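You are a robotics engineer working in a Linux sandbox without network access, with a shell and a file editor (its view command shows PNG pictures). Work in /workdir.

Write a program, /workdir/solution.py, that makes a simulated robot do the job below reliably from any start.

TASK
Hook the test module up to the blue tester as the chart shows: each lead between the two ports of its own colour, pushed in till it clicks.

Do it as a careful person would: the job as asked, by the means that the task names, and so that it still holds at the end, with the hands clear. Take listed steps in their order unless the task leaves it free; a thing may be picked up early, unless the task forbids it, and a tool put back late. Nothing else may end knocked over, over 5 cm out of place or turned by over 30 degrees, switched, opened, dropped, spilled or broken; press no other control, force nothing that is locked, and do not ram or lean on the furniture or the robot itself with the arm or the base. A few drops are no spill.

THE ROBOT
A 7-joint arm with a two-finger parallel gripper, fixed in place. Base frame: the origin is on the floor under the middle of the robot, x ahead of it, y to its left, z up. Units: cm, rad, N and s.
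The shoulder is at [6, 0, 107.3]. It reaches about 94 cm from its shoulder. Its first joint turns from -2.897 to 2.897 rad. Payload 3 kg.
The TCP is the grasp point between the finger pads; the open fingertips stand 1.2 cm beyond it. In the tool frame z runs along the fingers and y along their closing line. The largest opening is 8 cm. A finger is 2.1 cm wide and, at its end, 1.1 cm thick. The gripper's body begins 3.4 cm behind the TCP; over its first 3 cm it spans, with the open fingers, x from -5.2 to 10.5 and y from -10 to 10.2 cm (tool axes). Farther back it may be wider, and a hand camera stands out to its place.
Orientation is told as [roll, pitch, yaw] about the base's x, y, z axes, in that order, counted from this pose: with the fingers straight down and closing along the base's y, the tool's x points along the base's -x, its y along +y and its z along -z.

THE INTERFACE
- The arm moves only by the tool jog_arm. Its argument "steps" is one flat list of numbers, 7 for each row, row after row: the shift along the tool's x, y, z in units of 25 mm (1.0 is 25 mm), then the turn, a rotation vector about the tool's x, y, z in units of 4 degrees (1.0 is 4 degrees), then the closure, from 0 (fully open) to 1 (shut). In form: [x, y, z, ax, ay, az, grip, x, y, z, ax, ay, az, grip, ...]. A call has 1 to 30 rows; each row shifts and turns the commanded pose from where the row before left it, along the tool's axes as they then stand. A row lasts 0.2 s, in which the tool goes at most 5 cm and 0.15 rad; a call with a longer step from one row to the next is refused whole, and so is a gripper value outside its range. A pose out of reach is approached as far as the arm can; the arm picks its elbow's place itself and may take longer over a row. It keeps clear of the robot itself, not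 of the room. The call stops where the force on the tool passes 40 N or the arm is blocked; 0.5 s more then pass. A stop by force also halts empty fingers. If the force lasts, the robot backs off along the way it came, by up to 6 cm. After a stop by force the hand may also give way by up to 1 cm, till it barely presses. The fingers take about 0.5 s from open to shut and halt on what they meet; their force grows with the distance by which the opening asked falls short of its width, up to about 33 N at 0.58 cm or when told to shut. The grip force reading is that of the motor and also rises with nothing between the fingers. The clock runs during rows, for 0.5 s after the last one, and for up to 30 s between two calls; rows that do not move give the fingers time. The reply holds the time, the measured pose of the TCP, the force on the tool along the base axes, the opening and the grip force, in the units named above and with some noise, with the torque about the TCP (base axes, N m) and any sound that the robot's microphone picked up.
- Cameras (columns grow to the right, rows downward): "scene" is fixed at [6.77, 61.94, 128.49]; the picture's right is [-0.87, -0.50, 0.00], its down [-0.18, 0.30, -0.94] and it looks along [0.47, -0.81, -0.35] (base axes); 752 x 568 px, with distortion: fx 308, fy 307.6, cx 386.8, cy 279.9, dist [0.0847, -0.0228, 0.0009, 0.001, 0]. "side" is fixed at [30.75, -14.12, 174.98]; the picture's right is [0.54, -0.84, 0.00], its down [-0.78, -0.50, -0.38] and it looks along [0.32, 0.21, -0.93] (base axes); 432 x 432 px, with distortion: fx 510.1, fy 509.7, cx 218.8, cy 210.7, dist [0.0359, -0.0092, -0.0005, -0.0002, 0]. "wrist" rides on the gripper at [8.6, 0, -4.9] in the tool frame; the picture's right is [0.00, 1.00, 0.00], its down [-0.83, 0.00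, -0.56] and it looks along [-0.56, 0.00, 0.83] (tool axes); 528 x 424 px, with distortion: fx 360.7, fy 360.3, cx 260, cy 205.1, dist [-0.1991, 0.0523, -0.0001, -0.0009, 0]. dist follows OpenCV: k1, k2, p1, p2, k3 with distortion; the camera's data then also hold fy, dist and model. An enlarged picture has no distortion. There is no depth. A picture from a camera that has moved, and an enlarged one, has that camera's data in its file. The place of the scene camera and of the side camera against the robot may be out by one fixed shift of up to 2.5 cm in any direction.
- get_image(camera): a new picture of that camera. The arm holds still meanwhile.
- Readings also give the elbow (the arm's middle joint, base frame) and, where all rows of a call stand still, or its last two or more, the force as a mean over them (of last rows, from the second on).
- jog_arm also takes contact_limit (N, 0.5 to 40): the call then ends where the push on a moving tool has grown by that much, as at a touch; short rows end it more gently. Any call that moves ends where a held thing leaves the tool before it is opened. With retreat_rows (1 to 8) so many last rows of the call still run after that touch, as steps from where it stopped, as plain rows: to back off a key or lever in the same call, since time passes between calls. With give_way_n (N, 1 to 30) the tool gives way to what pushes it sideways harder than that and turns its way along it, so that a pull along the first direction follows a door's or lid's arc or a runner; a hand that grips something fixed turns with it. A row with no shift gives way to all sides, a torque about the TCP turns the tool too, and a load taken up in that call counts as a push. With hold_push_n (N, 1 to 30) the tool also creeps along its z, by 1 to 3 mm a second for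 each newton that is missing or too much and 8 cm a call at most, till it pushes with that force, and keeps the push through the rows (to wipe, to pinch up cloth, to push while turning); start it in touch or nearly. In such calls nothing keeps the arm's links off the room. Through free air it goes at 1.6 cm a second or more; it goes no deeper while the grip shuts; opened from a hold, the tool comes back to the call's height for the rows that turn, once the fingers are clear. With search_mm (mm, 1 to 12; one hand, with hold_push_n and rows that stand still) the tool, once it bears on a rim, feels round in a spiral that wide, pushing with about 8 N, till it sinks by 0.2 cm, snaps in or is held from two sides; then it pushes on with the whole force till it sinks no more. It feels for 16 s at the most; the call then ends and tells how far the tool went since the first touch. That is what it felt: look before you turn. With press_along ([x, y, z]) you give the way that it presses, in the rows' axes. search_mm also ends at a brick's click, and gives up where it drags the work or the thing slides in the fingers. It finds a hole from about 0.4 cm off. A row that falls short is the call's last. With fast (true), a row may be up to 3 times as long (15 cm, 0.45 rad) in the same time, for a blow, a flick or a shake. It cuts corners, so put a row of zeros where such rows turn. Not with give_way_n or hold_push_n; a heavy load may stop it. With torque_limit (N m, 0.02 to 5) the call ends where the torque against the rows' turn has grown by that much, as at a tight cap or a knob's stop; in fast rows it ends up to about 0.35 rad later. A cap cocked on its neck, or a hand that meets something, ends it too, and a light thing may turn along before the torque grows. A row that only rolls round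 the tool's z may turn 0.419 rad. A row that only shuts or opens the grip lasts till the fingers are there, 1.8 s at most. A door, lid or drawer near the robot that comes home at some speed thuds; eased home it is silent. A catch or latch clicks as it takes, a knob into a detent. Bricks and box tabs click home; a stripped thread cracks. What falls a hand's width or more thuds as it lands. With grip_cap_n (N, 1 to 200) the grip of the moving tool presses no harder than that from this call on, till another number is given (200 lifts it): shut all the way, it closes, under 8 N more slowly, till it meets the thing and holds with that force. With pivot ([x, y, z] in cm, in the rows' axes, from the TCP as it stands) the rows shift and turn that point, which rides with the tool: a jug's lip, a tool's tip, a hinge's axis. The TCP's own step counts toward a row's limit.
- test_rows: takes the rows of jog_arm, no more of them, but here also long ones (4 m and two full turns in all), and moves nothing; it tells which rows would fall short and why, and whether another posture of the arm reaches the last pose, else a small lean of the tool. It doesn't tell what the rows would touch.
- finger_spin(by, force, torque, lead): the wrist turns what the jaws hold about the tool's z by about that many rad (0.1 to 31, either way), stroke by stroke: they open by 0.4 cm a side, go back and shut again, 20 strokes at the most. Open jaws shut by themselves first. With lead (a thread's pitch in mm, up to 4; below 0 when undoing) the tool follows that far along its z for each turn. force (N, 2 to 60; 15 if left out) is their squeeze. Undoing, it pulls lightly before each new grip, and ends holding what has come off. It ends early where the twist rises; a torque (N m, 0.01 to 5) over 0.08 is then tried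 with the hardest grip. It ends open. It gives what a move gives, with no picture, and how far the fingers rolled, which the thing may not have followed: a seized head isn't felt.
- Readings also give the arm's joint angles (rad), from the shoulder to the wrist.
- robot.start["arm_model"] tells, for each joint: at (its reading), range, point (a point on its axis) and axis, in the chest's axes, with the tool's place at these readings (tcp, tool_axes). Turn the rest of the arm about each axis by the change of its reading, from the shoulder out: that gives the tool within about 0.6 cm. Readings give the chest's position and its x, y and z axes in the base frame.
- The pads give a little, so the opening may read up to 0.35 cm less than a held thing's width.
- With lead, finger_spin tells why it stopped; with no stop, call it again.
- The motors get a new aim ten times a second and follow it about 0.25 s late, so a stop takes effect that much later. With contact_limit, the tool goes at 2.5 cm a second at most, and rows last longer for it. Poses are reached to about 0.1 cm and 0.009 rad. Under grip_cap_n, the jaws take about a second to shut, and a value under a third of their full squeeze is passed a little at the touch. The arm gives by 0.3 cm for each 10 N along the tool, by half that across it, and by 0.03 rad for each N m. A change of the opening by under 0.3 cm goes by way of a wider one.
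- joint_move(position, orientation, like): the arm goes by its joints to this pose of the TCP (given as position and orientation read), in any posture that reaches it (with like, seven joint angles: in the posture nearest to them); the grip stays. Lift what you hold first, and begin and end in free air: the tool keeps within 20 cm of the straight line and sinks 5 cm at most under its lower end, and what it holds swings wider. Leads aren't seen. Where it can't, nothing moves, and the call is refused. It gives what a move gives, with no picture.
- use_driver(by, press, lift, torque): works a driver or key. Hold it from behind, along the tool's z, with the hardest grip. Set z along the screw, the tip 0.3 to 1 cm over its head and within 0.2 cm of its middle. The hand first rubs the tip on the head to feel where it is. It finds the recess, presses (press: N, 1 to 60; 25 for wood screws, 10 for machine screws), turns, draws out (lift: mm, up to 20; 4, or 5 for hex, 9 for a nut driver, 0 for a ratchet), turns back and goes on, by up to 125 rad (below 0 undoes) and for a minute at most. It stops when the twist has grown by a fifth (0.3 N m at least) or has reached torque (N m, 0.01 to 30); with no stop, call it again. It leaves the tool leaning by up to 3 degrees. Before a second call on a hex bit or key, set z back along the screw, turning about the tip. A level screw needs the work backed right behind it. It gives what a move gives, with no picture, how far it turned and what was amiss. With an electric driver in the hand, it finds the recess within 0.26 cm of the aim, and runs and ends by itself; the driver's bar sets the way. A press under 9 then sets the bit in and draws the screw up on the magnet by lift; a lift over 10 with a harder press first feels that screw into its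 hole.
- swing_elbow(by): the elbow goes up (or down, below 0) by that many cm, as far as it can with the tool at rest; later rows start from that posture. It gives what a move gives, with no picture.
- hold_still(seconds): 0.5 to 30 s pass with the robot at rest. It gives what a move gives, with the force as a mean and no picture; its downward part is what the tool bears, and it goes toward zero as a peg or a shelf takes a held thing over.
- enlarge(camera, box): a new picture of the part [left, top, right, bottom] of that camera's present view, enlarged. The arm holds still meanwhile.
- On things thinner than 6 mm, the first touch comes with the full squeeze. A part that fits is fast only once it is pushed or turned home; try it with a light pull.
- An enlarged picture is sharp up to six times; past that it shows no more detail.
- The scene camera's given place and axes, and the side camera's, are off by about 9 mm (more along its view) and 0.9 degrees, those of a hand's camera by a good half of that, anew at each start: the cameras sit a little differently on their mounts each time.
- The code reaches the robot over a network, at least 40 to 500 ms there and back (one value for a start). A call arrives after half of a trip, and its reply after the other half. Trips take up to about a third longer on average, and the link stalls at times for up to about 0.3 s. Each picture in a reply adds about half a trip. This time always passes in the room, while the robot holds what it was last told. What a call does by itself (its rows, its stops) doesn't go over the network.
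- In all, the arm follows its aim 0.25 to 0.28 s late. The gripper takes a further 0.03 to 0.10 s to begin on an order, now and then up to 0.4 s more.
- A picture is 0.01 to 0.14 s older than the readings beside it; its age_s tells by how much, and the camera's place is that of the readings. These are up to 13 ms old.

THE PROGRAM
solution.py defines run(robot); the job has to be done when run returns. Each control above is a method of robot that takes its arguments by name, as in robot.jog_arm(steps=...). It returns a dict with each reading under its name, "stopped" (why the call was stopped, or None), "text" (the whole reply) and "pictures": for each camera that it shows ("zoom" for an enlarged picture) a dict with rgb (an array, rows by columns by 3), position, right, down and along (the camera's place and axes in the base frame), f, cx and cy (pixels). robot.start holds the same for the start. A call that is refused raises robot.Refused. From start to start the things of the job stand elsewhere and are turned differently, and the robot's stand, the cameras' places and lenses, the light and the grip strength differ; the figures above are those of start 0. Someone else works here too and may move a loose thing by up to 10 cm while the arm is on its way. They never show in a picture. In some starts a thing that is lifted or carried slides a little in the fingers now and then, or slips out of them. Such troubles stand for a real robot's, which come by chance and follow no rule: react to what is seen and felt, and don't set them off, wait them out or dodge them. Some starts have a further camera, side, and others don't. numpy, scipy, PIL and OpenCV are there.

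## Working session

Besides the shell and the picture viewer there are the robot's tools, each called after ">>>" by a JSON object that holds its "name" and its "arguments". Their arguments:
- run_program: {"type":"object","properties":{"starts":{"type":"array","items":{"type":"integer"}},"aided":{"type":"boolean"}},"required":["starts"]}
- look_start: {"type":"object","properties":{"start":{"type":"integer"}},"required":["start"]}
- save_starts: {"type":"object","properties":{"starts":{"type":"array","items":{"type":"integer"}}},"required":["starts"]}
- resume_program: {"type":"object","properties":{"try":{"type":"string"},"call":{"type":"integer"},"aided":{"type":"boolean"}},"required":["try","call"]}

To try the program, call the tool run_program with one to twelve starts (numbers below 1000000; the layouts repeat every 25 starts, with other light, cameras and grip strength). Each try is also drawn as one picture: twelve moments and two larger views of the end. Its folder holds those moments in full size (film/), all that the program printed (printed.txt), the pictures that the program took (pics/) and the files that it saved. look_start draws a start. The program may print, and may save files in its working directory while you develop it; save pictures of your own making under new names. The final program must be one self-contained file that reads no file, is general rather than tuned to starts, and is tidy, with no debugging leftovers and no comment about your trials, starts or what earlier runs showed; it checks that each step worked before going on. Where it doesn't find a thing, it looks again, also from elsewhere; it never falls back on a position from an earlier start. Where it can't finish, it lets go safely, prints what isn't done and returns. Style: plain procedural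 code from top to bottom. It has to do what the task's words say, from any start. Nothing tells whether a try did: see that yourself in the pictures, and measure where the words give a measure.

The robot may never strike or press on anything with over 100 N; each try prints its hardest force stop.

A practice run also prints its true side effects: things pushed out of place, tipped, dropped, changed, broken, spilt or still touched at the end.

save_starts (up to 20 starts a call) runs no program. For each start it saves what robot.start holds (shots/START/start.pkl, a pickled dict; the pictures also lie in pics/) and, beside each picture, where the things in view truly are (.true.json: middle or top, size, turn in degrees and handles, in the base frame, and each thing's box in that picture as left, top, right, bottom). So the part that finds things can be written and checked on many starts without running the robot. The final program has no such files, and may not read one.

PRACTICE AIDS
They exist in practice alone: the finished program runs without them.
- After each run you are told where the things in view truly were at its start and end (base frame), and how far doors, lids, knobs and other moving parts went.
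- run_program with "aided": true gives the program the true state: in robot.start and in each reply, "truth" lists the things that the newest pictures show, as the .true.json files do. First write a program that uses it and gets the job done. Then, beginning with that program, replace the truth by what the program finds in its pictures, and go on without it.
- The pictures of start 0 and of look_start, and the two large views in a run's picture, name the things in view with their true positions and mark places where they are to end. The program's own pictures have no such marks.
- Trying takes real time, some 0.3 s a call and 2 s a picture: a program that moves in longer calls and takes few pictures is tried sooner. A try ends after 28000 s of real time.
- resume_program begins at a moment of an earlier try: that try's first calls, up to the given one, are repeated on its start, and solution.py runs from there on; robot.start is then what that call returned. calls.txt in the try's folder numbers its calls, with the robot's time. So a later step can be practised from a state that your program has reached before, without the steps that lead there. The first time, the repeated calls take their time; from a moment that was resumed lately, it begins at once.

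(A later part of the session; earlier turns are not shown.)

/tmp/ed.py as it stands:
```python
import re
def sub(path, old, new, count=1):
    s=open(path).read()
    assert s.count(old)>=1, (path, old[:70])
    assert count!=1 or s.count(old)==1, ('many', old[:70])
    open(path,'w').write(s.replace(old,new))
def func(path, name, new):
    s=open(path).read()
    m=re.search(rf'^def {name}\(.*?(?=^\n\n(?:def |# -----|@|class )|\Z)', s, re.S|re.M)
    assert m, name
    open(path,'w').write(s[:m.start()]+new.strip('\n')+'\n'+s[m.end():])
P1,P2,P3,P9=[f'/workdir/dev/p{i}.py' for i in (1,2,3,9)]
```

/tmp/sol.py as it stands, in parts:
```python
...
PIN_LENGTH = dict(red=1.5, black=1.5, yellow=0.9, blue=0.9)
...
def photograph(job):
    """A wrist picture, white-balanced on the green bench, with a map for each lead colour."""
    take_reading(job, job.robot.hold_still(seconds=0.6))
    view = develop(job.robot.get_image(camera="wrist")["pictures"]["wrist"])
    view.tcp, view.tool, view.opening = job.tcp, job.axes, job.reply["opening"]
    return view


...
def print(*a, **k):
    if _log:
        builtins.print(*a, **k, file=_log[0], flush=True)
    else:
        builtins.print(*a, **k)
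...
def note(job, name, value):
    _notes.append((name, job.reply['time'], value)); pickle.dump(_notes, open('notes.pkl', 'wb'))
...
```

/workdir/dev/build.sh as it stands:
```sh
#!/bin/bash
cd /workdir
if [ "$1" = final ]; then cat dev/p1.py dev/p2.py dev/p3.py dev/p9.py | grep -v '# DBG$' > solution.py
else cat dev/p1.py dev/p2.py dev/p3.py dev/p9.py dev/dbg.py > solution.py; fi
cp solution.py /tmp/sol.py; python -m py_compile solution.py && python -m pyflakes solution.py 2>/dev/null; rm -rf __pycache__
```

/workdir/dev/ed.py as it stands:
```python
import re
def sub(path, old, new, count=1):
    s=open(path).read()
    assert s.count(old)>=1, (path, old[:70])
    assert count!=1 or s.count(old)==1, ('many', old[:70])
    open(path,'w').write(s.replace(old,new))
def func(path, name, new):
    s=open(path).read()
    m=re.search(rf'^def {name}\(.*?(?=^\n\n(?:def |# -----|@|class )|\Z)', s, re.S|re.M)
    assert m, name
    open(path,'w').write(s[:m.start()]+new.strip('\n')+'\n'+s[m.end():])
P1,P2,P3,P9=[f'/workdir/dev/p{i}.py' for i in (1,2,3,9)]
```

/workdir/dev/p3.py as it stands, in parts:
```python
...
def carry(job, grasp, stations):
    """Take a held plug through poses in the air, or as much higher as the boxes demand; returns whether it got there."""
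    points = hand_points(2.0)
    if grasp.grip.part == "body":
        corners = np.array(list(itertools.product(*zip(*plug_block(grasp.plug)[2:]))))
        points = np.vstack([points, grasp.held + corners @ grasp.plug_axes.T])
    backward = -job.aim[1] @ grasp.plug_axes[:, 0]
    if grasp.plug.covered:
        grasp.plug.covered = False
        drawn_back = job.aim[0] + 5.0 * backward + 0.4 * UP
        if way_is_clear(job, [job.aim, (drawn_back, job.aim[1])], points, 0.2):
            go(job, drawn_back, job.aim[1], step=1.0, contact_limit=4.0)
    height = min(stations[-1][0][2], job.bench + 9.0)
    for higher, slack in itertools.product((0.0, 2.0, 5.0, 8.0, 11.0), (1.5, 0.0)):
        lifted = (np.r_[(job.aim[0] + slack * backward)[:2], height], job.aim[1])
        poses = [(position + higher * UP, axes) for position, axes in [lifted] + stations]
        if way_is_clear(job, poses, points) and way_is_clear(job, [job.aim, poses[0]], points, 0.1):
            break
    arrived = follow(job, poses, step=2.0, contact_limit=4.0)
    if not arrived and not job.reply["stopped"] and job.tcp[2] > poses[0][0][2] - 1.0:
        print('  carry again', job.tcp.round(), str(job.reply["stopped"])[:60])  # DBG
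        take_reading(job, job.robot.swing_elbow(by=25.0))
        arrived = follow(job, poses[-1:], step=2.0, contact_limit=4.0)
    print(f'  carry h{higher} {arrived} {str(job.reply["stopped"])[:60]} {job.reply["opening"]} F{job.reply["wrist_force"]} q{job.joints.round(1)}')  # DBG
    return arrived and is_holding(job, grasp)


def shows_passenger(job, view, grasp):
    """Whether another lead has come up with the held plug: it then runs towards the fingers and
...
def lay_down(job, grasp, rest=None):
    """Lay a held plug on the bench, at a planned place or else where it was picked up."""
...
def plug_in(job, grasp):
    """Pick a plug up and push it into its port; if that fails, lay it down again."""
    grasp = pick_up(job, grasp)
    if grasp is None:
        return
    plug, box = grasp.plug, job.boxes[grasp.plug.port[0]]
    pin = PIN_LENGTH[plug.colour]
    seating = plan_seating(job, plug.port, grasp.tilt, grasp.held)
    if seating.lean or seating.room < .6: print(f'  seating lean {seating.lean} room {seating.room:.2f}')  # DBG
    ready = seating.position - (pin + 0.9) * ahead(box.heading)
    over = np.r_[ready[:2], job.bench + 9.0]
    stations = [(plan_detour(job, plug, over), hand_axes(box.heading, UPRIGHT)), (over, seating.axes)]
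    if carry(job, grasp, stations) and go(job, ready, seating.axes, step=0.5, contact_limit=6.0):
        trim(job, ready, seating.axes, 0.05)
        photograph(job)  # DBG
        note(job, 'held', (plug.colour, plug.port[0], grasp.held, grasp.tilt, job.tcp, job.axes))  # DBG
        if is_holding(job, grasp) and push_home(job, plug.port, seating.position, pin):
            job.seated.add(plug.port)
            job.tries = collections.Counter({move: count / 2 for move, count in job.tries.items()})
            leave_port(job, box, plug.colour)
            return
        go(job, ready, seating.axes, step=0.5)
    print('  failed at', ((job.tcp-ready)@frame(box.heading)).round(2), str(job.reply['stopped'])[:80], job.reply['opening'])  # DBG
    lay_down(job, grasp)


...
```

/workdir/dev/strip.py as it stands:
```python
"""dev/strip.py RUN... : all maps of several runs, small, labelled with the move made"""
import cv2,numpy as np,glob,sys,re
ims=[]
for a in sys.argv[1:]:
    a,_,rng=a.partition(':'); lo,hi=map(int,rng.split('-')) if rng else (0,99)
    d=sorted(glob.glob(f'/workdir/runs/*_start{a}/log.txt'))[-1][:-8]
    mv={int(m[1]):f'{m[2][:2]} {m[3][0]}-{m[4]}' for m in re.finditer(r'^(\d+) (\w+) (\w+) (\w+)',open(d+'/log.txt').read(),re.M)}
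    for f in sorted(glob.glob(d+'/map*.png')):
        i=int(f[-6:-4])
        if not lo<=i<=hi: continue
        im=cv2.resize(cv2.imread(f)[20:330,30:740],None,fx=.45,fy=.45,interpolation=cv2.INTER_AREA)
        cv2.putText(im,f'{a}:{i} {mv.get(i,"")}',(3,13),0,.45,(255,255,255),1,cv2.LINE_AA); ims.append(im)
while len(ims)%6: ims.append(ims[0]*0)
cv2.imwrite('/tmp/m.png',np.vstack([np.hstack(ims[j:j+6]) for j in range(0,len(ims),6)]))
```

```bash
cd /workdir; cat > /tmp/e5.py <<'EOF'
import sys; sys.path.insert(0,'/tmp')
from ed import *
sub(P3,'''    """Take a held plug through poses in the air, or as much higher as the boxes demand; returns whether it got there."""''',
'''    """Lift a held plug and take it through poses, or as much higher as the boxes demand; returns whether it got there."""''')
sub(P3,'''    height = min(stations[-1][0][2], job.bench + 9.0)
''','''    height = min([job.bench + 9.0] + [position[2] for position, _ in stations[-1:]])
''')
sub(P3,'''    plug, box = grasp.plug, job.boxes[grasp.plug.port[0]]
    pin = PIN_LENGTH[plug.colour]
''','''    plug, box = grasp.plug, job.boxes[grasp.plug.port[0]]
    if not carry(job, grasp, []) or job.tries[plug_in, plug.port] < 5 and shows_passenger(job, photograph(job), grasp):
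        print('  PUT BACK')  # DBG
        job.failed.append((grasp.position, grasp.axes))
        lay_down(job, grasp)
        return
    pin = PIN_LENGTH[plug.colour]
''')
sub(P3,'''        photograph(job)  # DBG
        note(job, 'held', (plug.colour, plug.port[0], grasp.held, grasp.tilt, job.tcp, job.axes))  # DBG
''','')
EOF
python /tmp/e5.py; dev/build.sh; python /tmp/g.py 021-513:4 021-513:5 021-513:6 021-513:7 021-513:8 021-513:9 021-515:9 021-515:10 021-515:11 021-515:12 020-410:14 020-410:20
```

```text
   sh m-yellow 1.5+12.1   ra m-yellow 2.0+4.6
021_start513 4 rake ('module', 'yellow') 1.1s 
   sh m-yellow 1.5+5.9   ra m-yellow 4.0+4.1
021_start513 5 shift ('module', 'yellow') 0.9s lead 10 -60 17.0 7.2
   sh m-yellow -2.0+1.8
021_start513 6 shift ('module', 'yellow') 0.5s body 0 0 4.0 3.5
   sh m-yellow 1.0+2.1
021_start513 7 shift ('module', 'yellow') 0.8s body 0 0 4.0 3.5
   sh m-yellow 1.0+2.1
021_start513 8 shift ('module', 'yellow') 0.7s body 0 0 4.0 3.5
   sh t-yellow 3.5+4.9   ra t-yellow 4.0+1.4   sh m-yellow 5.0+2.3
021_start513 9 rake ('tester', 'yellow') 1.4s 
   ra t-red 0.5+4.8   sh t-blue 1.5+4.7   sh t-red 2.0+4.9   ra t-blue 2.2+3.9
021_start515 9 rake ('tester', 'red') 1.8s 
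   sh t-blue 1.5+4.6   sh t-red 2.0+2.1   ra t-blue 2.2+3.5   ra t-red 2.5+3.8
021_start515 10 shift ('tester', 'red') 1.0s body 0 30 27.0 5.3
   pl t-red 0.0+1.8
021_start515 11 plug_in ('tester', 'red') 0.1s body 1 0 30.0 3.8
   sh t-blue -3.0+3.9   ra t-blue -2.4+4.2
021_start515 12 shift ('tester', 'blue') 0.6s lead 22 0 4.0 2.7
   sh m-red -1.7+2.2   pl m-black 0.0+0.0
020_start410 14 plug_in ('module', 'black') 0.2s body 1 0 20.0 3.8
   sh t-yellow 1.7+3.9   sh t-black 1.7+6.9   pl t-black 2.0+8.1   ra m-red 4.9+2.9   ra t-black 5.5+inf
020_start410 20 shift ('tester', 'yellow') 1.1s body 0 0 4.0 3.5
```

View /tmp/m.png

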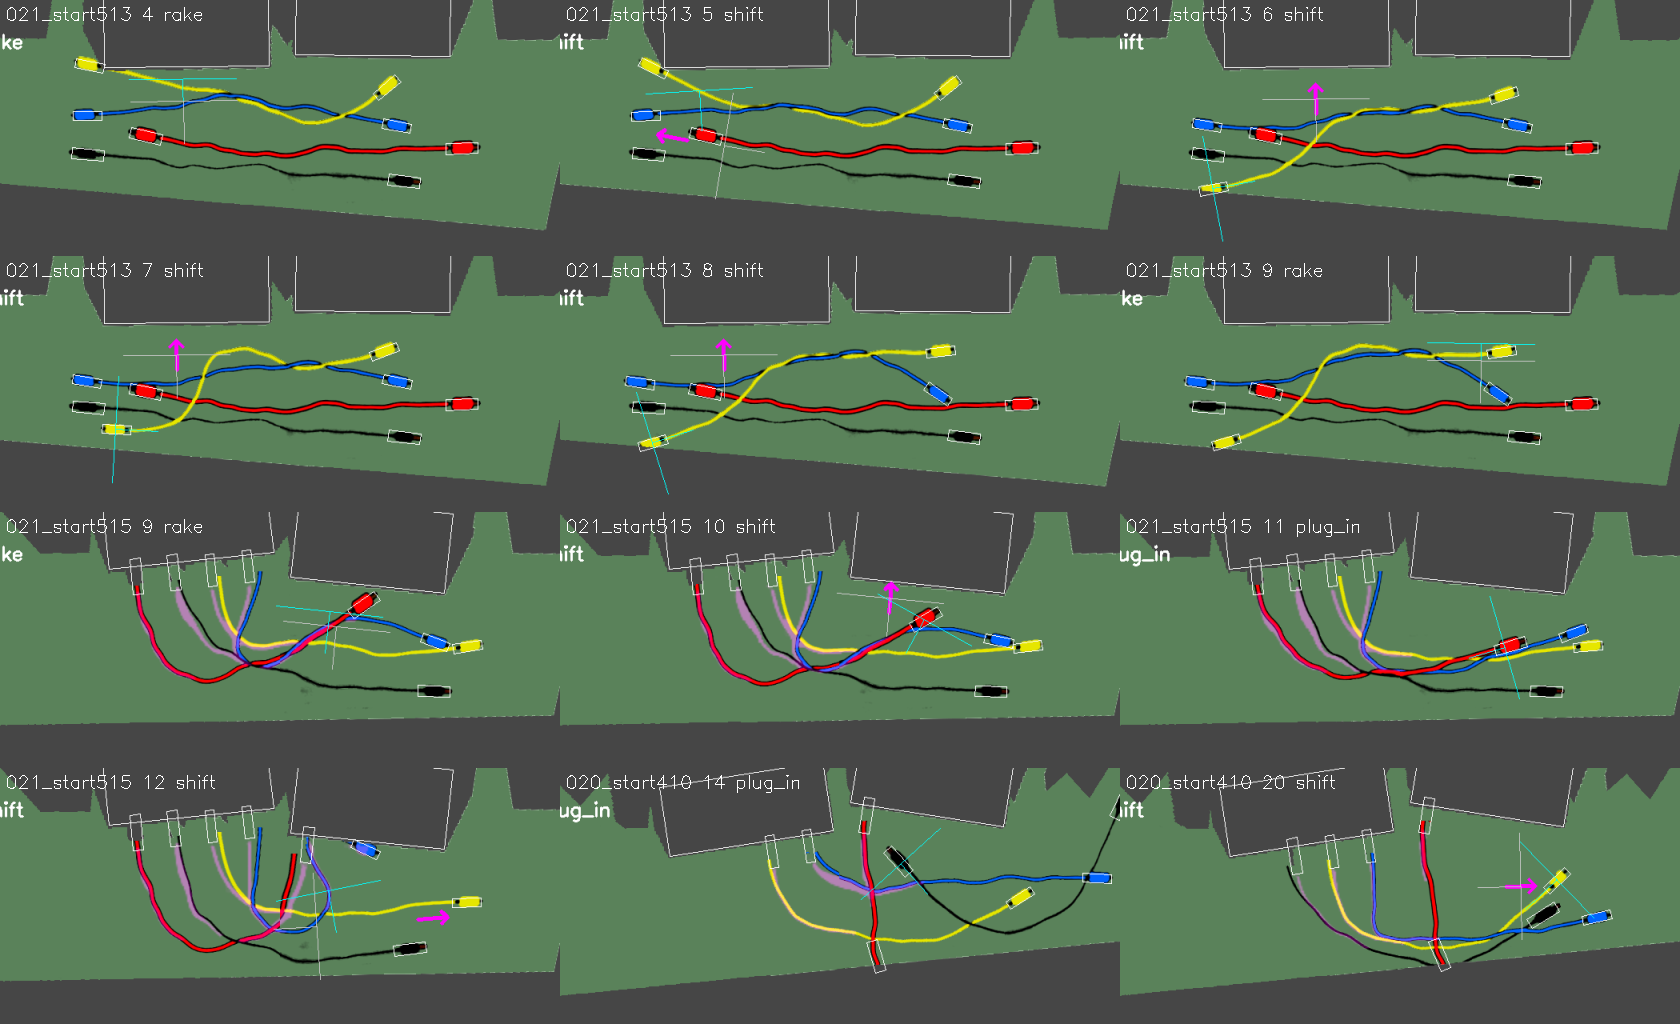

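>>> {"name": "run_program", "arguments": {"starts": [600,601,602,605,606,609,610,611,612,613,615,616]}}

```text
start 600: the program ran to its end; ended at 731 s after 435 calls; force stops 0; side effects: none; picture: runs/023_start600/film.png
truly, at the start (base frame, cm): red lead middle [48.0, 0.0, 74.4]; red plug middle [45.2, 29.6, 75.0], turned -180.0 degrees; red plug middle [50.9, -29.7, 75.0], turned -178.0 degrees; black lead middle [50.9, 8.0, 74.4]; black plug middle [49.6, 37.8, 75.0], turned 177.0 degrees; black plug middle [52.2, -21.8, 75.0], turned 178.0 degrees; yellow lead middle [57.3, 5.9, 74.3]; yellow plug middle [57.3, 35.4, 74.8], turned 2.0 degrees; yellow plug middle [57.4, -23.6, 74.8], turned 2.0 degrees; blue lead middle [64.4, 13.6, 74.3]; blue plug middle [64.8, 43.1, 74.8], turned 1.0 degrees; blue plug middle [64.1, -15.9, 74.8], turned 1.0 degrees
truly, at the end (base frame, cm): red lead middle [55.6, 17.1, 76.4]; red plug middle [68.6, 33.6, 78.8], turned 12.0 degrees; red plug middle [70.5, 0.7, 78.8], turned 175.0 degrees; black lead middle [55.7, 10.8, 76.2]; black plug middle [69.7, 26.7, 78.8], turned 27.0 degrees; black plug middle [69.7, -4.8, 78.8], turned 139.0 degrees; yellow lead middle [57.3, -0.3, 75.8]; yellow plug middle [70.6, 19.7, 78.8], turned 8.0 degrees; yellow plug middle [66.7, -21.4, 78.8], turned 88.0 degrees; blue lead middle [55.6, 2.0, 76.0]; blue plug middle [71.8, 12.9, 78.8], turned -78.0 degrees; blue plug middle [68.5, -10.3, 78.8], turned -100.0 degrees; test module middle [78.2, 24.6, 78.4], turned -80.0 degrees; blue tester middle [77.7, -11.7, 80.5], turned -99.0 degrees; wiring chart middle [101.1, 4.8, 87.3], turned -88.0 degrees
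All done 729.9 13

start 601: the program ran to its end; ended at 851 s after 520 calls; force stops 0; side effects: none; picture: runs/023_start601/film.png
truly, at the start (base frame, cm): red lead middle [39.1, 39.2, 74.4]; red plug middle [19.1, 61.3, 75.0], turned -143.0 degrees; red plug middle [59.1, 17.1, 75.0], turned -142.0 degrees; black lead middle [46.1, 41.6, 74.4]; black plug middle [24.8, 62.4, 75.0], turned -140.0 degrees; black plug middle [67.4, 20.7, 75.0], turned -139.0 degrees; yellow lead middle [50.3, 44.2, 74.3]; yellow plug middle [30.2, 65.7, 74.8], turned 45.0 degrees; yellow plug middle [70.4, 22.7, 74.8], turned 45.0 degrees; blue lead middle [55.1, 46.3, 74.3]; blue plug middle [35.6, 68.4, 74.8], turned 43.0 degrees; blue plug middle [74.5, 24.2, 74.8], turned 43.0 degrees
truly, at the end (base frame, cm): red lead middle [38.5, 50.5, 76.5]; red plug middle [36.2, 70.6, 78.8], turned 11.0 degrees; red plug middle [61.3, 48.8, 78.8], turned -58.0 degrees; black lead middle [42.6, 45.5, 76.2]; black plug middle [41.2, 65.7, 78.8], turned 65.0 degrees; black plug middle [64.5, 44.1, 78.8], turned -171.0 degrees; yellow lead middle [51.2, 38.0, 75.8]; yellow plug middle [45.8, 60.5, 78.7], turned 46.0 degrees; yellow plug middle [73.6, 30.0, 78.8], turned -142.0 degrees; blue lead middle [50.0, 36.3, 75.9]; blue plug middle [50.9, 55.6, 78.8], turned 32.0 degrees; blue plug middle [67.3, 39.3, 78.8], turned -177.0 degrees; test module middle [49.2, 68.9, 78.4], turned -45.0 degrees; wiring chart middle [76.3, 75.9, 87.3], turned -44.0 degrees; blue tester middle [75.0, 44.5, 80.5], turned -56.0 degrees
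All done 848.9 18

start 602: the program ran to its end; ended at 859 s after 533 calls; force stops 0; side effects: none; picture: runs/023_start602/film.png
truly, at the start (base frame, cm): red lead middle [56.7, 1.4, 74.4]; red plug middle [55.6, 31.2, 75.0], turned 177.0 degrees; red plug middle [57.7, -28.4, 75.0], turned 178.0 degrees; black lead middle [62.4, 8.9, 74.4]; black plug middle [62.9, 38.7, 75.0], turned 174.0 degrees; black plug middle [61.9, -20.9, 75.0], turned 174.0 degrees; yellow lead middle [65.9, 19.3, 74.3]; yellow plug middle [67.3, 48.7, 74.8], turned -1.0 degrees; yellow plug middle [64.6, -10.2, 74.8], turned -1.0 degrees; blue lead middle [67.5, 12.0, 74.3]; blue plug middle [68.2, 41.5, 74.8], turned 0.0 degrees; blue plug middle [66.7, -17.4, 74.8], turned 1.0 degrees
truly, at the end (base frame, cm): red lead middle [62.6, 24.2, 76.6]; red plug middle [73.7, 39.4, 78.8], turned -92.0 degrees; red plug middle [79.6, 8.4, 78.8], turned -107.0 degrees; black lead middle [61.7, 16.6, 76.2]; black plug middle [73.5, 32.4, 78.8], turned 18.0 degrees; black plug middle [78.1, 3.0, 78.8], turned -106.0 degrees; yellow lead middle [64.7, 11.3, 76.2]; yellow plug middle [72.9, 25.5, 78.8], turned -122.0 degrees; yellow plug middle [73.3, -13.0, 78.7], turned -110.0 degrees; blue lead middle [59.8, 8.5, 75.9]; blue plug middle [72.5, 18.5, 78.7], turned -16.0 degrees; blue plug middle [76.2, -2.4, 78.8], turned -100.0 degrees; test module middle [81.2, 28.6, 78.4], turned -92.0 degrees; blue tester middle [85.3, -4.8, 80.5], turned -106.0 degrees; wiring chart middle [110.4, 16.5, 87.3], turned -88.0 degrees
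All done 857.1 17

start 605: the program ran to its end; ended at 1193 s after 722 calls; force stops 1, the hardest at 41 N; side effects: none; picture: runs/023_start605/film.png
truly, at the start (base frame, cm): red lead middle [17.1, 39.5, 74.4]; red plug middle [-4.4, 60.1, 75.0], turned -139.0 degrees; red plug middle [38.6, 18.9, 75.0], turned -137.0 degrees; black lead middle [25.3, 36.5, 74.4]; black plug middle [4.3, 57.6, 75.0], turned -141.0 degrees; black plug middle [46.4, 15.4, 75.0], turned -140.0 degrees; yellow lead middle [27.0, 51.3, 74.3]; yellow plug middle [3.3, 68.7, 74.8], turned 53.0 degrees; yellow plug middle [50.9, 34.1, 74.8], turned 53.0 degrees; blue lead middle [42.0, 43.1, 74.3]; blue plug middle [19.6, 62.2, 74.8], turned 47.0 degrees; blue plug middle [66.1, 26.2, 74.8], turned 60.0 degrees; test module middle [26.7, 67.6, 78.4], turned -44.0 degrees
truly, at the end (base frame, cm): red lead middle [18.1, 48.7, 76.7]; red plug middle [13.6, 69.2, 78.8], turned 47.0 degrees; red plug middle [40.4, 48.5, 78.8], turned -45.0 degrees; black lead middle [22.5, 44.5, 76.6]; black plug middle [18.6, 64.3, 78.8], turned 137.0 degrees; black plug middle [44.6, 44.8, 78.8], turned 137.0 degrees; yellow lead middle [33.0, 38.6, 75.8]; yellow plug middle [23.4, 59.3, 78.7], turned 84.0 degrees; yellow plug middle [56.5, 32.9, 78.8], turned -95.0 degrees; blue lead middle [30.6, 35.6, 75.8]; blue plug middle [28.5, 54.4, 78.7], turned 27.0 degrees; blue plug middle [48.4, 40.6, 78.8], turned -33.0 degrees; blue tester middle [54.8, 47.4, 80.5], turned -43.0 degrees; wiring chart middle [64.7, 70.2, 87.3], turned -48.0 degrees; test module middle [26.7, 67.6, 78.4], turned -44.0 degrees
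All done 1192.7 22

start 606: the program ran to its end; ended at 841 s after 464 calls; force stops 0; side effects: none; picture: runs/023_start606/film.png
truly, at the start (base frame, cm): red lead middle [31.1, 55.8, 74.4]; red plug middle [13.5, 79.8, 75.0], turned -134.0 degrees; red plug middle [48.5, 31.7, 75.0], turned -136.0 degrees; black lead middle [38.7, 47.4, 74.6]; black plug middle [16.8, 66.9, 75.0], turned -166.0 degrees; black plug middle [60.2, 27.4, 75.0], turned -147.0 degrees; yellow lead middle [41.1, 53.8, 74.3]; yellow plug middle [21.0, 75.4, 74.8], turned 45.0 degrees; yellow plug middle [61.4, 32.4, 74.8], turned 45.0 degrees; blue lead middle [45.8, 57.1, 74.3]; blue plug middle [24.5, 77.5, 74.8], turned 48.0 degrees; blue plug middle [67.1, 36.7, 74.8], turned 48.0 degrees
truly, at the end (base frame, cm): red lead middle [32.1, 56.3, 76.3]; red plug middle [28.0, 76.1, 78.7], turned 39.0 degrees; red plug middle [54.3, 57.4, 78.7], turned -51.0 degrees; black lead middle [37.5, 51.6, 76.2]; black plug middle [33.3, 71.6, 78.8], turned 112.0 degrees; black plug middle [58.4, 53.5, 78.8], turned -91.0 degrees; yellow lead middle [46.9, 45.9, 76.6]; yellow plug middle [38.4, 66.8, 78.8], turned 38.0 degrees; yellow plug middle [70.5, 41.9, 78.8], turned 39.0 degrees; blue lead middle [45.6, 43.3, 76.0]; blue plug middle [43.5, 62.1, 78.8], turned -42.0 degrees; blue plug middle [62.4, 49.6, 78.8], turned -42.0 degrees; test module middle [41.1, 75.3, 78.4], turned -41.0 degrees; blue tester middle [68.6, 56.3, 80.5], turned -43.0 degrees
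All done 839.0 15

start 609: the program ran to its end; ended at 2496 s after 1229 calls; force stops 0; side effects: rig yellow lead module on the floor; rig yellow lead tester on the floor; picture: runs/023_start609/film.png
truly, at the start (base frame, cm): red lead middle [29.4, 33.4, 74.4]; red plug middle [8.3, 54.4, 75.0], turned -140.0 degrees; red plug middle [50.5, 12.3, 75.0], turned -139.0 degrees; black lead middle [36.2, 34.9, 74.4]; black plug middle [14.4, 55.2, 75.0], turned -138.0 degrees; black plug middle [58.1, 14.7, 75.0], turned -138.0 degrees; yellow lead middle [30.8, 52.3, 74.3]; yellow plug middle [7.5, 70.2, 74.8], turned 55.0 degrees; yellow plug middle [54.9, 35.5, 74.8], turned 58.0 degrees; blue lead middle [41.9, 45.9, 74.4]; blue plug middle [25.2, 70.1, 74.8], turned 38.0 degrees; blue plug middle [59.5, 22.5, 74.8], turned 42.0 degrees
truly, at the end (base frame, cm): red lead middle [27.9, 52.3, 76.2]; red plug middle [27.3, 75.0, 78.8], turned 34.0 degrees; red plug middle [47.0, 48.6, 78.8], turned -141.0 degrees; black lead middle [30.3, 49.7, 76.1]; black plug middle [32.0, 69.9, 78.8], turned 46.0 degrees; black plug middle [51.0, 44.7, 78.8], turned -114.0 degrees; yellow lead middle [7.6, 34.0, 0.5]; yellow plug middle [-2.3, 10.9, 0.8], turned 17.0 degrees; yellow plug middle [10.8, 60.0, 0.8], turned 43.0 degrees; blue lead middle [35.8, 44.6, 76.0]; blue plug middle [41.0, 59.3, 78.8], turned -49.0 degrees; blue plug middle [54.8, 40.6, 78.7], turned -113.0 degrees; test module middle [40.2, 72.6, 78.4], turned -48.0 degrees; blue tester middle [61.4, 47.1, 80.5], turned -45.0 degrees
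NOT done no loose plug can be found and reached ['yellow in the module', 'yellow in the tester']

start 610: the program ran to its end; ended at 3087 s after 1687 calls; force stops 1, the hardest at 40 N; side effects: none; picture: runs/023_start610/film.png
truly, at the start (base frame, cm): red lead middle [20.2, 54.0, 74.5]; red plug middle [3.6, 78.7, 75.0], turned -138.0 degrees; red plug middle [37.1, 29.5, 75.0], turned -152.0 degrees; black lead middle [40.6, 44.4, 74.7]; black plug middle [16.7, 62.1, 75.0], turned -124.0 degrees; black plug middle [61.7, 23.6, 75.0], turned 36.0 degrees; yellow lead middle [27.0, 51.2, 74.3]; yellow plug middle [4.9, 70.8, 74.8], turned 55.0 degrees; yellow plug middle [49.0, 31.6, 74.8], turned 54.0 degrees; blue lead middle [33.6, 51.8, 74.3]; blue plug middle [11.7, 71.5, 74.8], turned 54.0 degrees; blue plug middle [56.5, 33.4, 74.8], turned 59.0 degrees; test module middle [29.3, 73.4, 78.4], turned -42.0 degrees
truly, at the end (base frame, cm): red lead middle [22.2, 46.2, 74.7]; red plug middle [0.0, 65.9, 75.0], turned -140.0 degrees; red plug middle [41.0, 23.6, 75.0], turned -165.0 degrees; black lead middle [24.4, 47.0, 75.2]; black plug middle [21.5, 70.8, 78.8], turned 122.0 degrees; black plug middle [43.1, 25.0, 75.1], turned -44.0 degrees; yellow lead middle [37.7, 39.3, 75.4]; yellow plug middle [37.9, 39.0, 75.1], turned 22.0 degrees; yellow plug middle [31.6, 22.6, 73.6], turned 64.0 degrees; blue lead middle [34.4, 40.9, 76.3]; blue plug middle [31.1, 60.5, 78.7], turned 94.0 degrees; blue plug middle [48.6, 45.4, 78.7], turned -118.0 degrees; blue tester middle [56.5, 50.3, 80.5], turned -59.0 degrees; test module middle [29.8, 73.9, 78.4], turned -46.0 degrees
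NOT done too many attempts ['yellow in the module', 'black in the module', 'red in the module', 'red in the tester', 'black in the tester', 'yellow in the tester']

start 611: the program ran to its end; ended at 704 s after 435 calls; force stops 0; side effects: none; picture: runs/023_start611/film.png
truly, at the start (base frame, cm): red lead middle [24.6, 38.8, 74.4]; red plug middle [3.2, 59.5, 75.0], turned -140.0 degrees; red plug middle [46.0, 18.0, 75.0], turned -138.0 degrees; black lead middle [23.1, 54.1, 74.4]; black plug middle [6.4, 78.7, 75.0], turned -154.0 degrees; black plug middle [40.0, 29.5, 75.0], turned -152.0 degrees; yellow lead middle [35.2, 43.8, 74.3]; yellow plug middle [16.8, 66.8, 74.8], turned 38.0 degrees; yellow plug middle [54.6, 21.6, 74.8], turned 45.0 degrees; blue lead middle [42.9, 45.5, 74.3]; blue plug middle [22.8, 67.1, 74.8], turned 45.0 degrees; blue plug middle [63.0, 24.0, 74.8], turned 45.0 degrees; blue tester middle [56.7, 49.2, 80.5], turned -50.0 degrees
truly, at the end (base frame, cm): red lead middle [21.2, 54.2, 76.5]; red plug middle [19.6, 75.4, 78.8], turned 34.0 degrees; red plug middle [42.7, 52.0, 78.8], turned -64.0 degrees; black lead middle [25.3, 49.8, 76.1]; black plug middle [24.9, 70.8, 78.8], turned 30.0 degrees; black plug middle [46.2, 47.6, 78.8], turned 143.0 degrees; yellow lead middle [35.2, 42.6, 75.9]; yellow plug middle [30.0, 65.9, 78.8], turned 105.0 degrees; yellow plug middle [56.8, 34.5, 78.8], turned -72.0 degrees; blue lead middle [38.1, 41.8, 75.7]; blue plug middle [35.2, 61.3, 78.8], turned -38.0 degrees; blue plug middle [49.6, 43.2, 78.8], turned -87.0 degrees; blue tester middle [56.7, 49.2, 80.5], turned -50.0 degrees; wiring chart middle [67.8, 75.4, 87.3], turned -46.0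 degrees; test module middle [32.8, 74.5, 78.4], turned -41.0 degrees
All done 704.1 13

start 612: the program ran to its end; ended at 868 s after 479 calls; force stops 0; side effects: none; picture: runs/023_start612/film.png
truly, at the start (base frame, cm): red lead middle [31.4, 55.0, 74.4]; red plug middle [11.9, 77.4, 75.0], turned -145.0 degrees; red plug middle [51.0, 32.5, 75.0], turned -143.0 degrees; black lead middle [36.7, 42.3, 74.4]; black plug middle [14.3, 62.0, 75.0], turned -137.0 degrees; black plug middle [59.1, 22.6, 75.0], turned -136.0 degrees; yellow lead middle [37.3, 57.5, 74.4]; yellow plug middle [17.0, 78.9, 74.8], turned 47.0 degrees; yellow plug middle [55.0, 34.3, 74.9], turned -64.0 degrees; blue lead middle [42.5, 49.9, 74.3]; blue plug middle [21.0, 70.0, 74.8], turned 49.0 degrees; blue plug middle [64.1, 30.0, 74.8], turned 43.0 degrees
truly, at the end (base frame, cm): red lead middle [31.7, 56.2, 76.2]; red plug middle [29.2, 77.3, 78.8], turned 66.0 degrees; red plug middle [53.4, 54.5, 78.8], turned -61.0 degrees; black lead middle [35.9, 51.9, 76.4]; black plug middle [34.6, 72.9, 78.8], turned 72.0 degrees; black plug middle [57.1, 50.3, 78.8], turned -159.0 degrees; yellow lead middle [46.0, 45.2, 76.1]; yellow plug middle [39.7, 68.2, 78.8], turned 48.0 degrees; yellow plug middle [68.0, 37.5, 78.8], turned 66.0 degrees; blue lead middle [42.9, 44.3, 75.7]; blue plug middle [45.2, 63.8, 78.8], turned -36.0 degrees; blue plug middle [60.6, 45.9, 78.8], turned 145.0 degrees; test module middle [42.4, 76.8, 78.4], turned -40.0 degrees
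All done 866.7 14

start 613: the program ran to its end; ended at 1002 s after 599 calls; force stops 0; side effects: none; picture: runs/023_start613/film.png
truly, at the start (base frame, cm): red lead middle [32.2, 39.7, 74.4]; red plug middle [13.3, 62.6, 75.0], turned -60.0 degrees; red plug middle [52.4, 17.8, 75.0], turned -145.0 degrees; black lead middle [19.7, 41.1, 74.4]; black plug middle [-1.4, 62.2, 75.0], turned -141.0 degrees; black plug middle [40.8, 20.1, 75.0], turned -140.0 degrees; yellow lead middle [26.2, 54.6, 74.4]; yellow plug middle [7.9, 77.2, 74.8], turned 33.0 degrees; yellow plug middle [50.2, 40.7, 74.9], turned -1.0 degrees; blue lead middle [26.8, 50.9, 74.4]; blue plug middle [2.9, 68.1, 74.8], turned 55.0 degrees; blue plug middle [50.5, 33.6, 74.8], turned 49.0 degrees; blue tester middle [56.3, 47.7, 80.5], turned -41.0 degrees
truly, at the end (base frame, cm): red lead middle [19.9, 47.9, 76.2]; red plug middle [14.5, 68.5, 78.8], turned 40.0 degrees; red plug middle [42.0, 48.3, 78.8], turned -72.0 degrees; black lead middle [24.5, 43.7, 76.2]; black plug middle [19.8, 64.0, 78.8], turned 35.0 degrees; black plug middle [46.2, 44.5, 78.8], turned -80.0 degrees; yellow lead middle [34.7, 38.3, 76.1]; yellow plug middle [25.0, 59.2, 78.8], turned -7.0 degrees; yellow plug middle [58.7, 33.3, 78.8], turned -46.0 degrees; blue lead middle [35.2, 36.2, 76.5]; blue plug middle [30.4, 54.9, 78.8], turned -90.0 degrees; blue plug middle [50.3, 40.7, 78.8], turned -40.0 degrees; test module middle [27.6, 67.9, 78.4], turned -39.0 degrees; wiring chart middle [58.6, 73.5, 87.3], turned -45.0 degrees; blue tester middle [56.3, 47.7, 80.5], turned -41.0 degrees
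All done 1002.3 21

start 615: the program ran to its end; ended at 913 s after 535 calls; force stops 0; side effects: none; picture: runs/023_start615/film.png
truly, at the start (base frame, cm): red lead middle [28.7, 54.5, 74.5]; red plug middle [7.4, 75.0, 75.0], turned -156.0 degrees; red plug middle [54.6, 41.2, 75.0], turned -69.0 degrees; black lead middle [33.5, 40.6, 74.4]; black plug middle [13.8, 63.0, 75.0], turned -148.0 degrees; black plug middle [53.7, 18.8, 75.0], turned -143.0 degrees; yellow lead middle [42.4, 43.5, 74.3]; yellow plug middle [21.7, 64.5, 74.8], turned 49.0 degrees; yellow plug middle [63.2, 22.6, 74.8], turned 50.0 degrees; blue lead middle [39.3, 52.6, 74.3]; blue plug middle [17.7, 72.7, 74.8], turned 49.0 degrees; blue plug middle [60.8, 32.5, 74.8], turned 49.0 degrees; blue tester middle [63.7, 47.6, 80.5], turned -52.0 degrees; test module middle [42.3, 74.9, 78.4], turned -40.0 degrees
truly, at the end (base frame, cm): red lead middle [29.0, 54.1, 76.2]; red plug middle [29.2, 75.6, 78.8], turned 1.0 degrees; red plug middle [49.7, 50.9, 78.8], turned 147.0 degrees; black lead middle [33.0, 49.7, 76.4]; black plug middle [34.5, 71.1, 78.8], turned 54.0 degrees; black plug middle [53.1, 46.5, 78.8], turned -81.0 degrees; yellow lead middle [43.1, 43.5, 75.8]; yellow plug middle [39.7, 66.3, 78.7], turned 26.0 degrees; yellow plug middle [63.3, 33.1, 78.8], turned -52.0 degrees; blue lead middle [38.7, 44.2, 76.1]; blue plug middle [45.0, 61.9, 78.8], turned -39.0 degrees; blue plug middle [56.3, 41.9, 78.8], turned -52.0 degrees; blue tester middle [63.7, 47.6, 80.5], turned -52.0 degrees; test module middle [42.3, 74.9, 78.4], turned -40.0 degrees; wiring chart middle [64.1, 83.1, 87.3], turned -49.0 degrees
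All done 912.5 17

start 616: the program ran to its end; ended at 1095 s after 621 calls; force stops 0; side effects: none; picture: runs/023_start616/film.png
truly, at the start (base frame, cm): red lead middle [55.2, 11.9, 74.7]; red plug middle [57.3, 41.6, 75.0], turned 177.0 degrees; red plug middle [54.9, -17.9, 75.0], turned 0.0 degrees; black lead middle [56.3, -7.3, 74.7]; black plug middle [51.4, 21.9, 75.0], turned 175.0 degrees; black plug middle [60.8, -36.5, 75.0], turned 166.0 degrees; yellow lead middle [54.3, -3.6, 74.4]; yellow plug middle [69.3, 20.6, 74.9], turned -119.0 degrees; yellow plug middle [52.1, -31.1, 74.8], turned 18.0 degrees; blue lead middle [63.4, 1.9, 74.3]; blue plug middle [64.6, 31.4, 74.8], turned 2.0 degrees; blue plug middle [62.3, -27.5, 74.8], turned 4.0 degrees
truly, at the end (base frame, cm): red lead middle [53.7, 13.9, 76.4]; red plug middle [68.4, 28.7, 78.8], turned -24.0 degrees; red plug middle [67.4, -1.6, 78.8], turned -87.0 degrees; black lead middle [53.8, 8.2, 76.1]; black plug middle [69.5, 21.8, 78.8], turned -6.0 degrees; black plug middle [66.7, -7.2, 78.8], turned 92.0 degrees; yellow lead middle [56.5, -2.1, 75.9]; yellow plug middle [70.3, 14.8, 78.8], turned 91.0 degrees; yellow plug middle [63.9, -23.8, 78.8], turned -98.0 degrees; blue lead middle [60.5, -4.0, 76.1]; blue plug middle [71.5, 8.0, 78.8], turned -81.0 degrees; blue plug middle [65.4, -12.7, 78.9], turned -96.0 degrees; test module middle [78.0, 19.6, 78.4], turned -81.0 degrees; wiring chart middle [99.9, 1.1, 87.3], turned -85.0 degrees; blue tester middle [74.7, -14.1, 80.5], turned -99.0 degrees
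All done 1094.6 20
```

```bash
cd /workdir; cp dev/p1.py dev/p1_run023.py; cp dev/p2.py dev/p2_run023.py; cp dev/p3.py dev/p3_run023.py; grep -H 'STOP\|MOVED\|ESCAPE\|SHORT\|EMPTY\|failed at\|passenger\|PUT BACK' runs/023_start*/log.txt | cut -c15-170 | sed 's/log.txt://' | head -70; python dev/strip.py 609:0-23
```

```text
602/  passenger? blue 28 t710.8
605/  passenger? black 15 t728.3
605/  failed at [-2.31  0.03  3.39] stopped in row 17: the force on the tool changed by as much as was asked; the co 1.92
605/  STOP {} stopped in row 1: the force on the tool passed its limit at 41 N (the readings are from after the stop); the commanded pose is now the
605/  PUT BACK
609/  EMPTY ('module', 'yellow')
610/  STOP {'contact_limit': 5.0} stopped in row 29: the force on the tool passed its limit at 40 N (the readings are from after the stop); the comm
610/  passenger? yellow 25 t931.2
610/  failed at [-0.   -0.04 -0.05] None 1.88
610/  EMPTY ('module', 'black')
610/  EMPTY ('module', 'yellow')
615/  passenger? blue 20 t615.6
616/  passenger? black 2 t336.5
```

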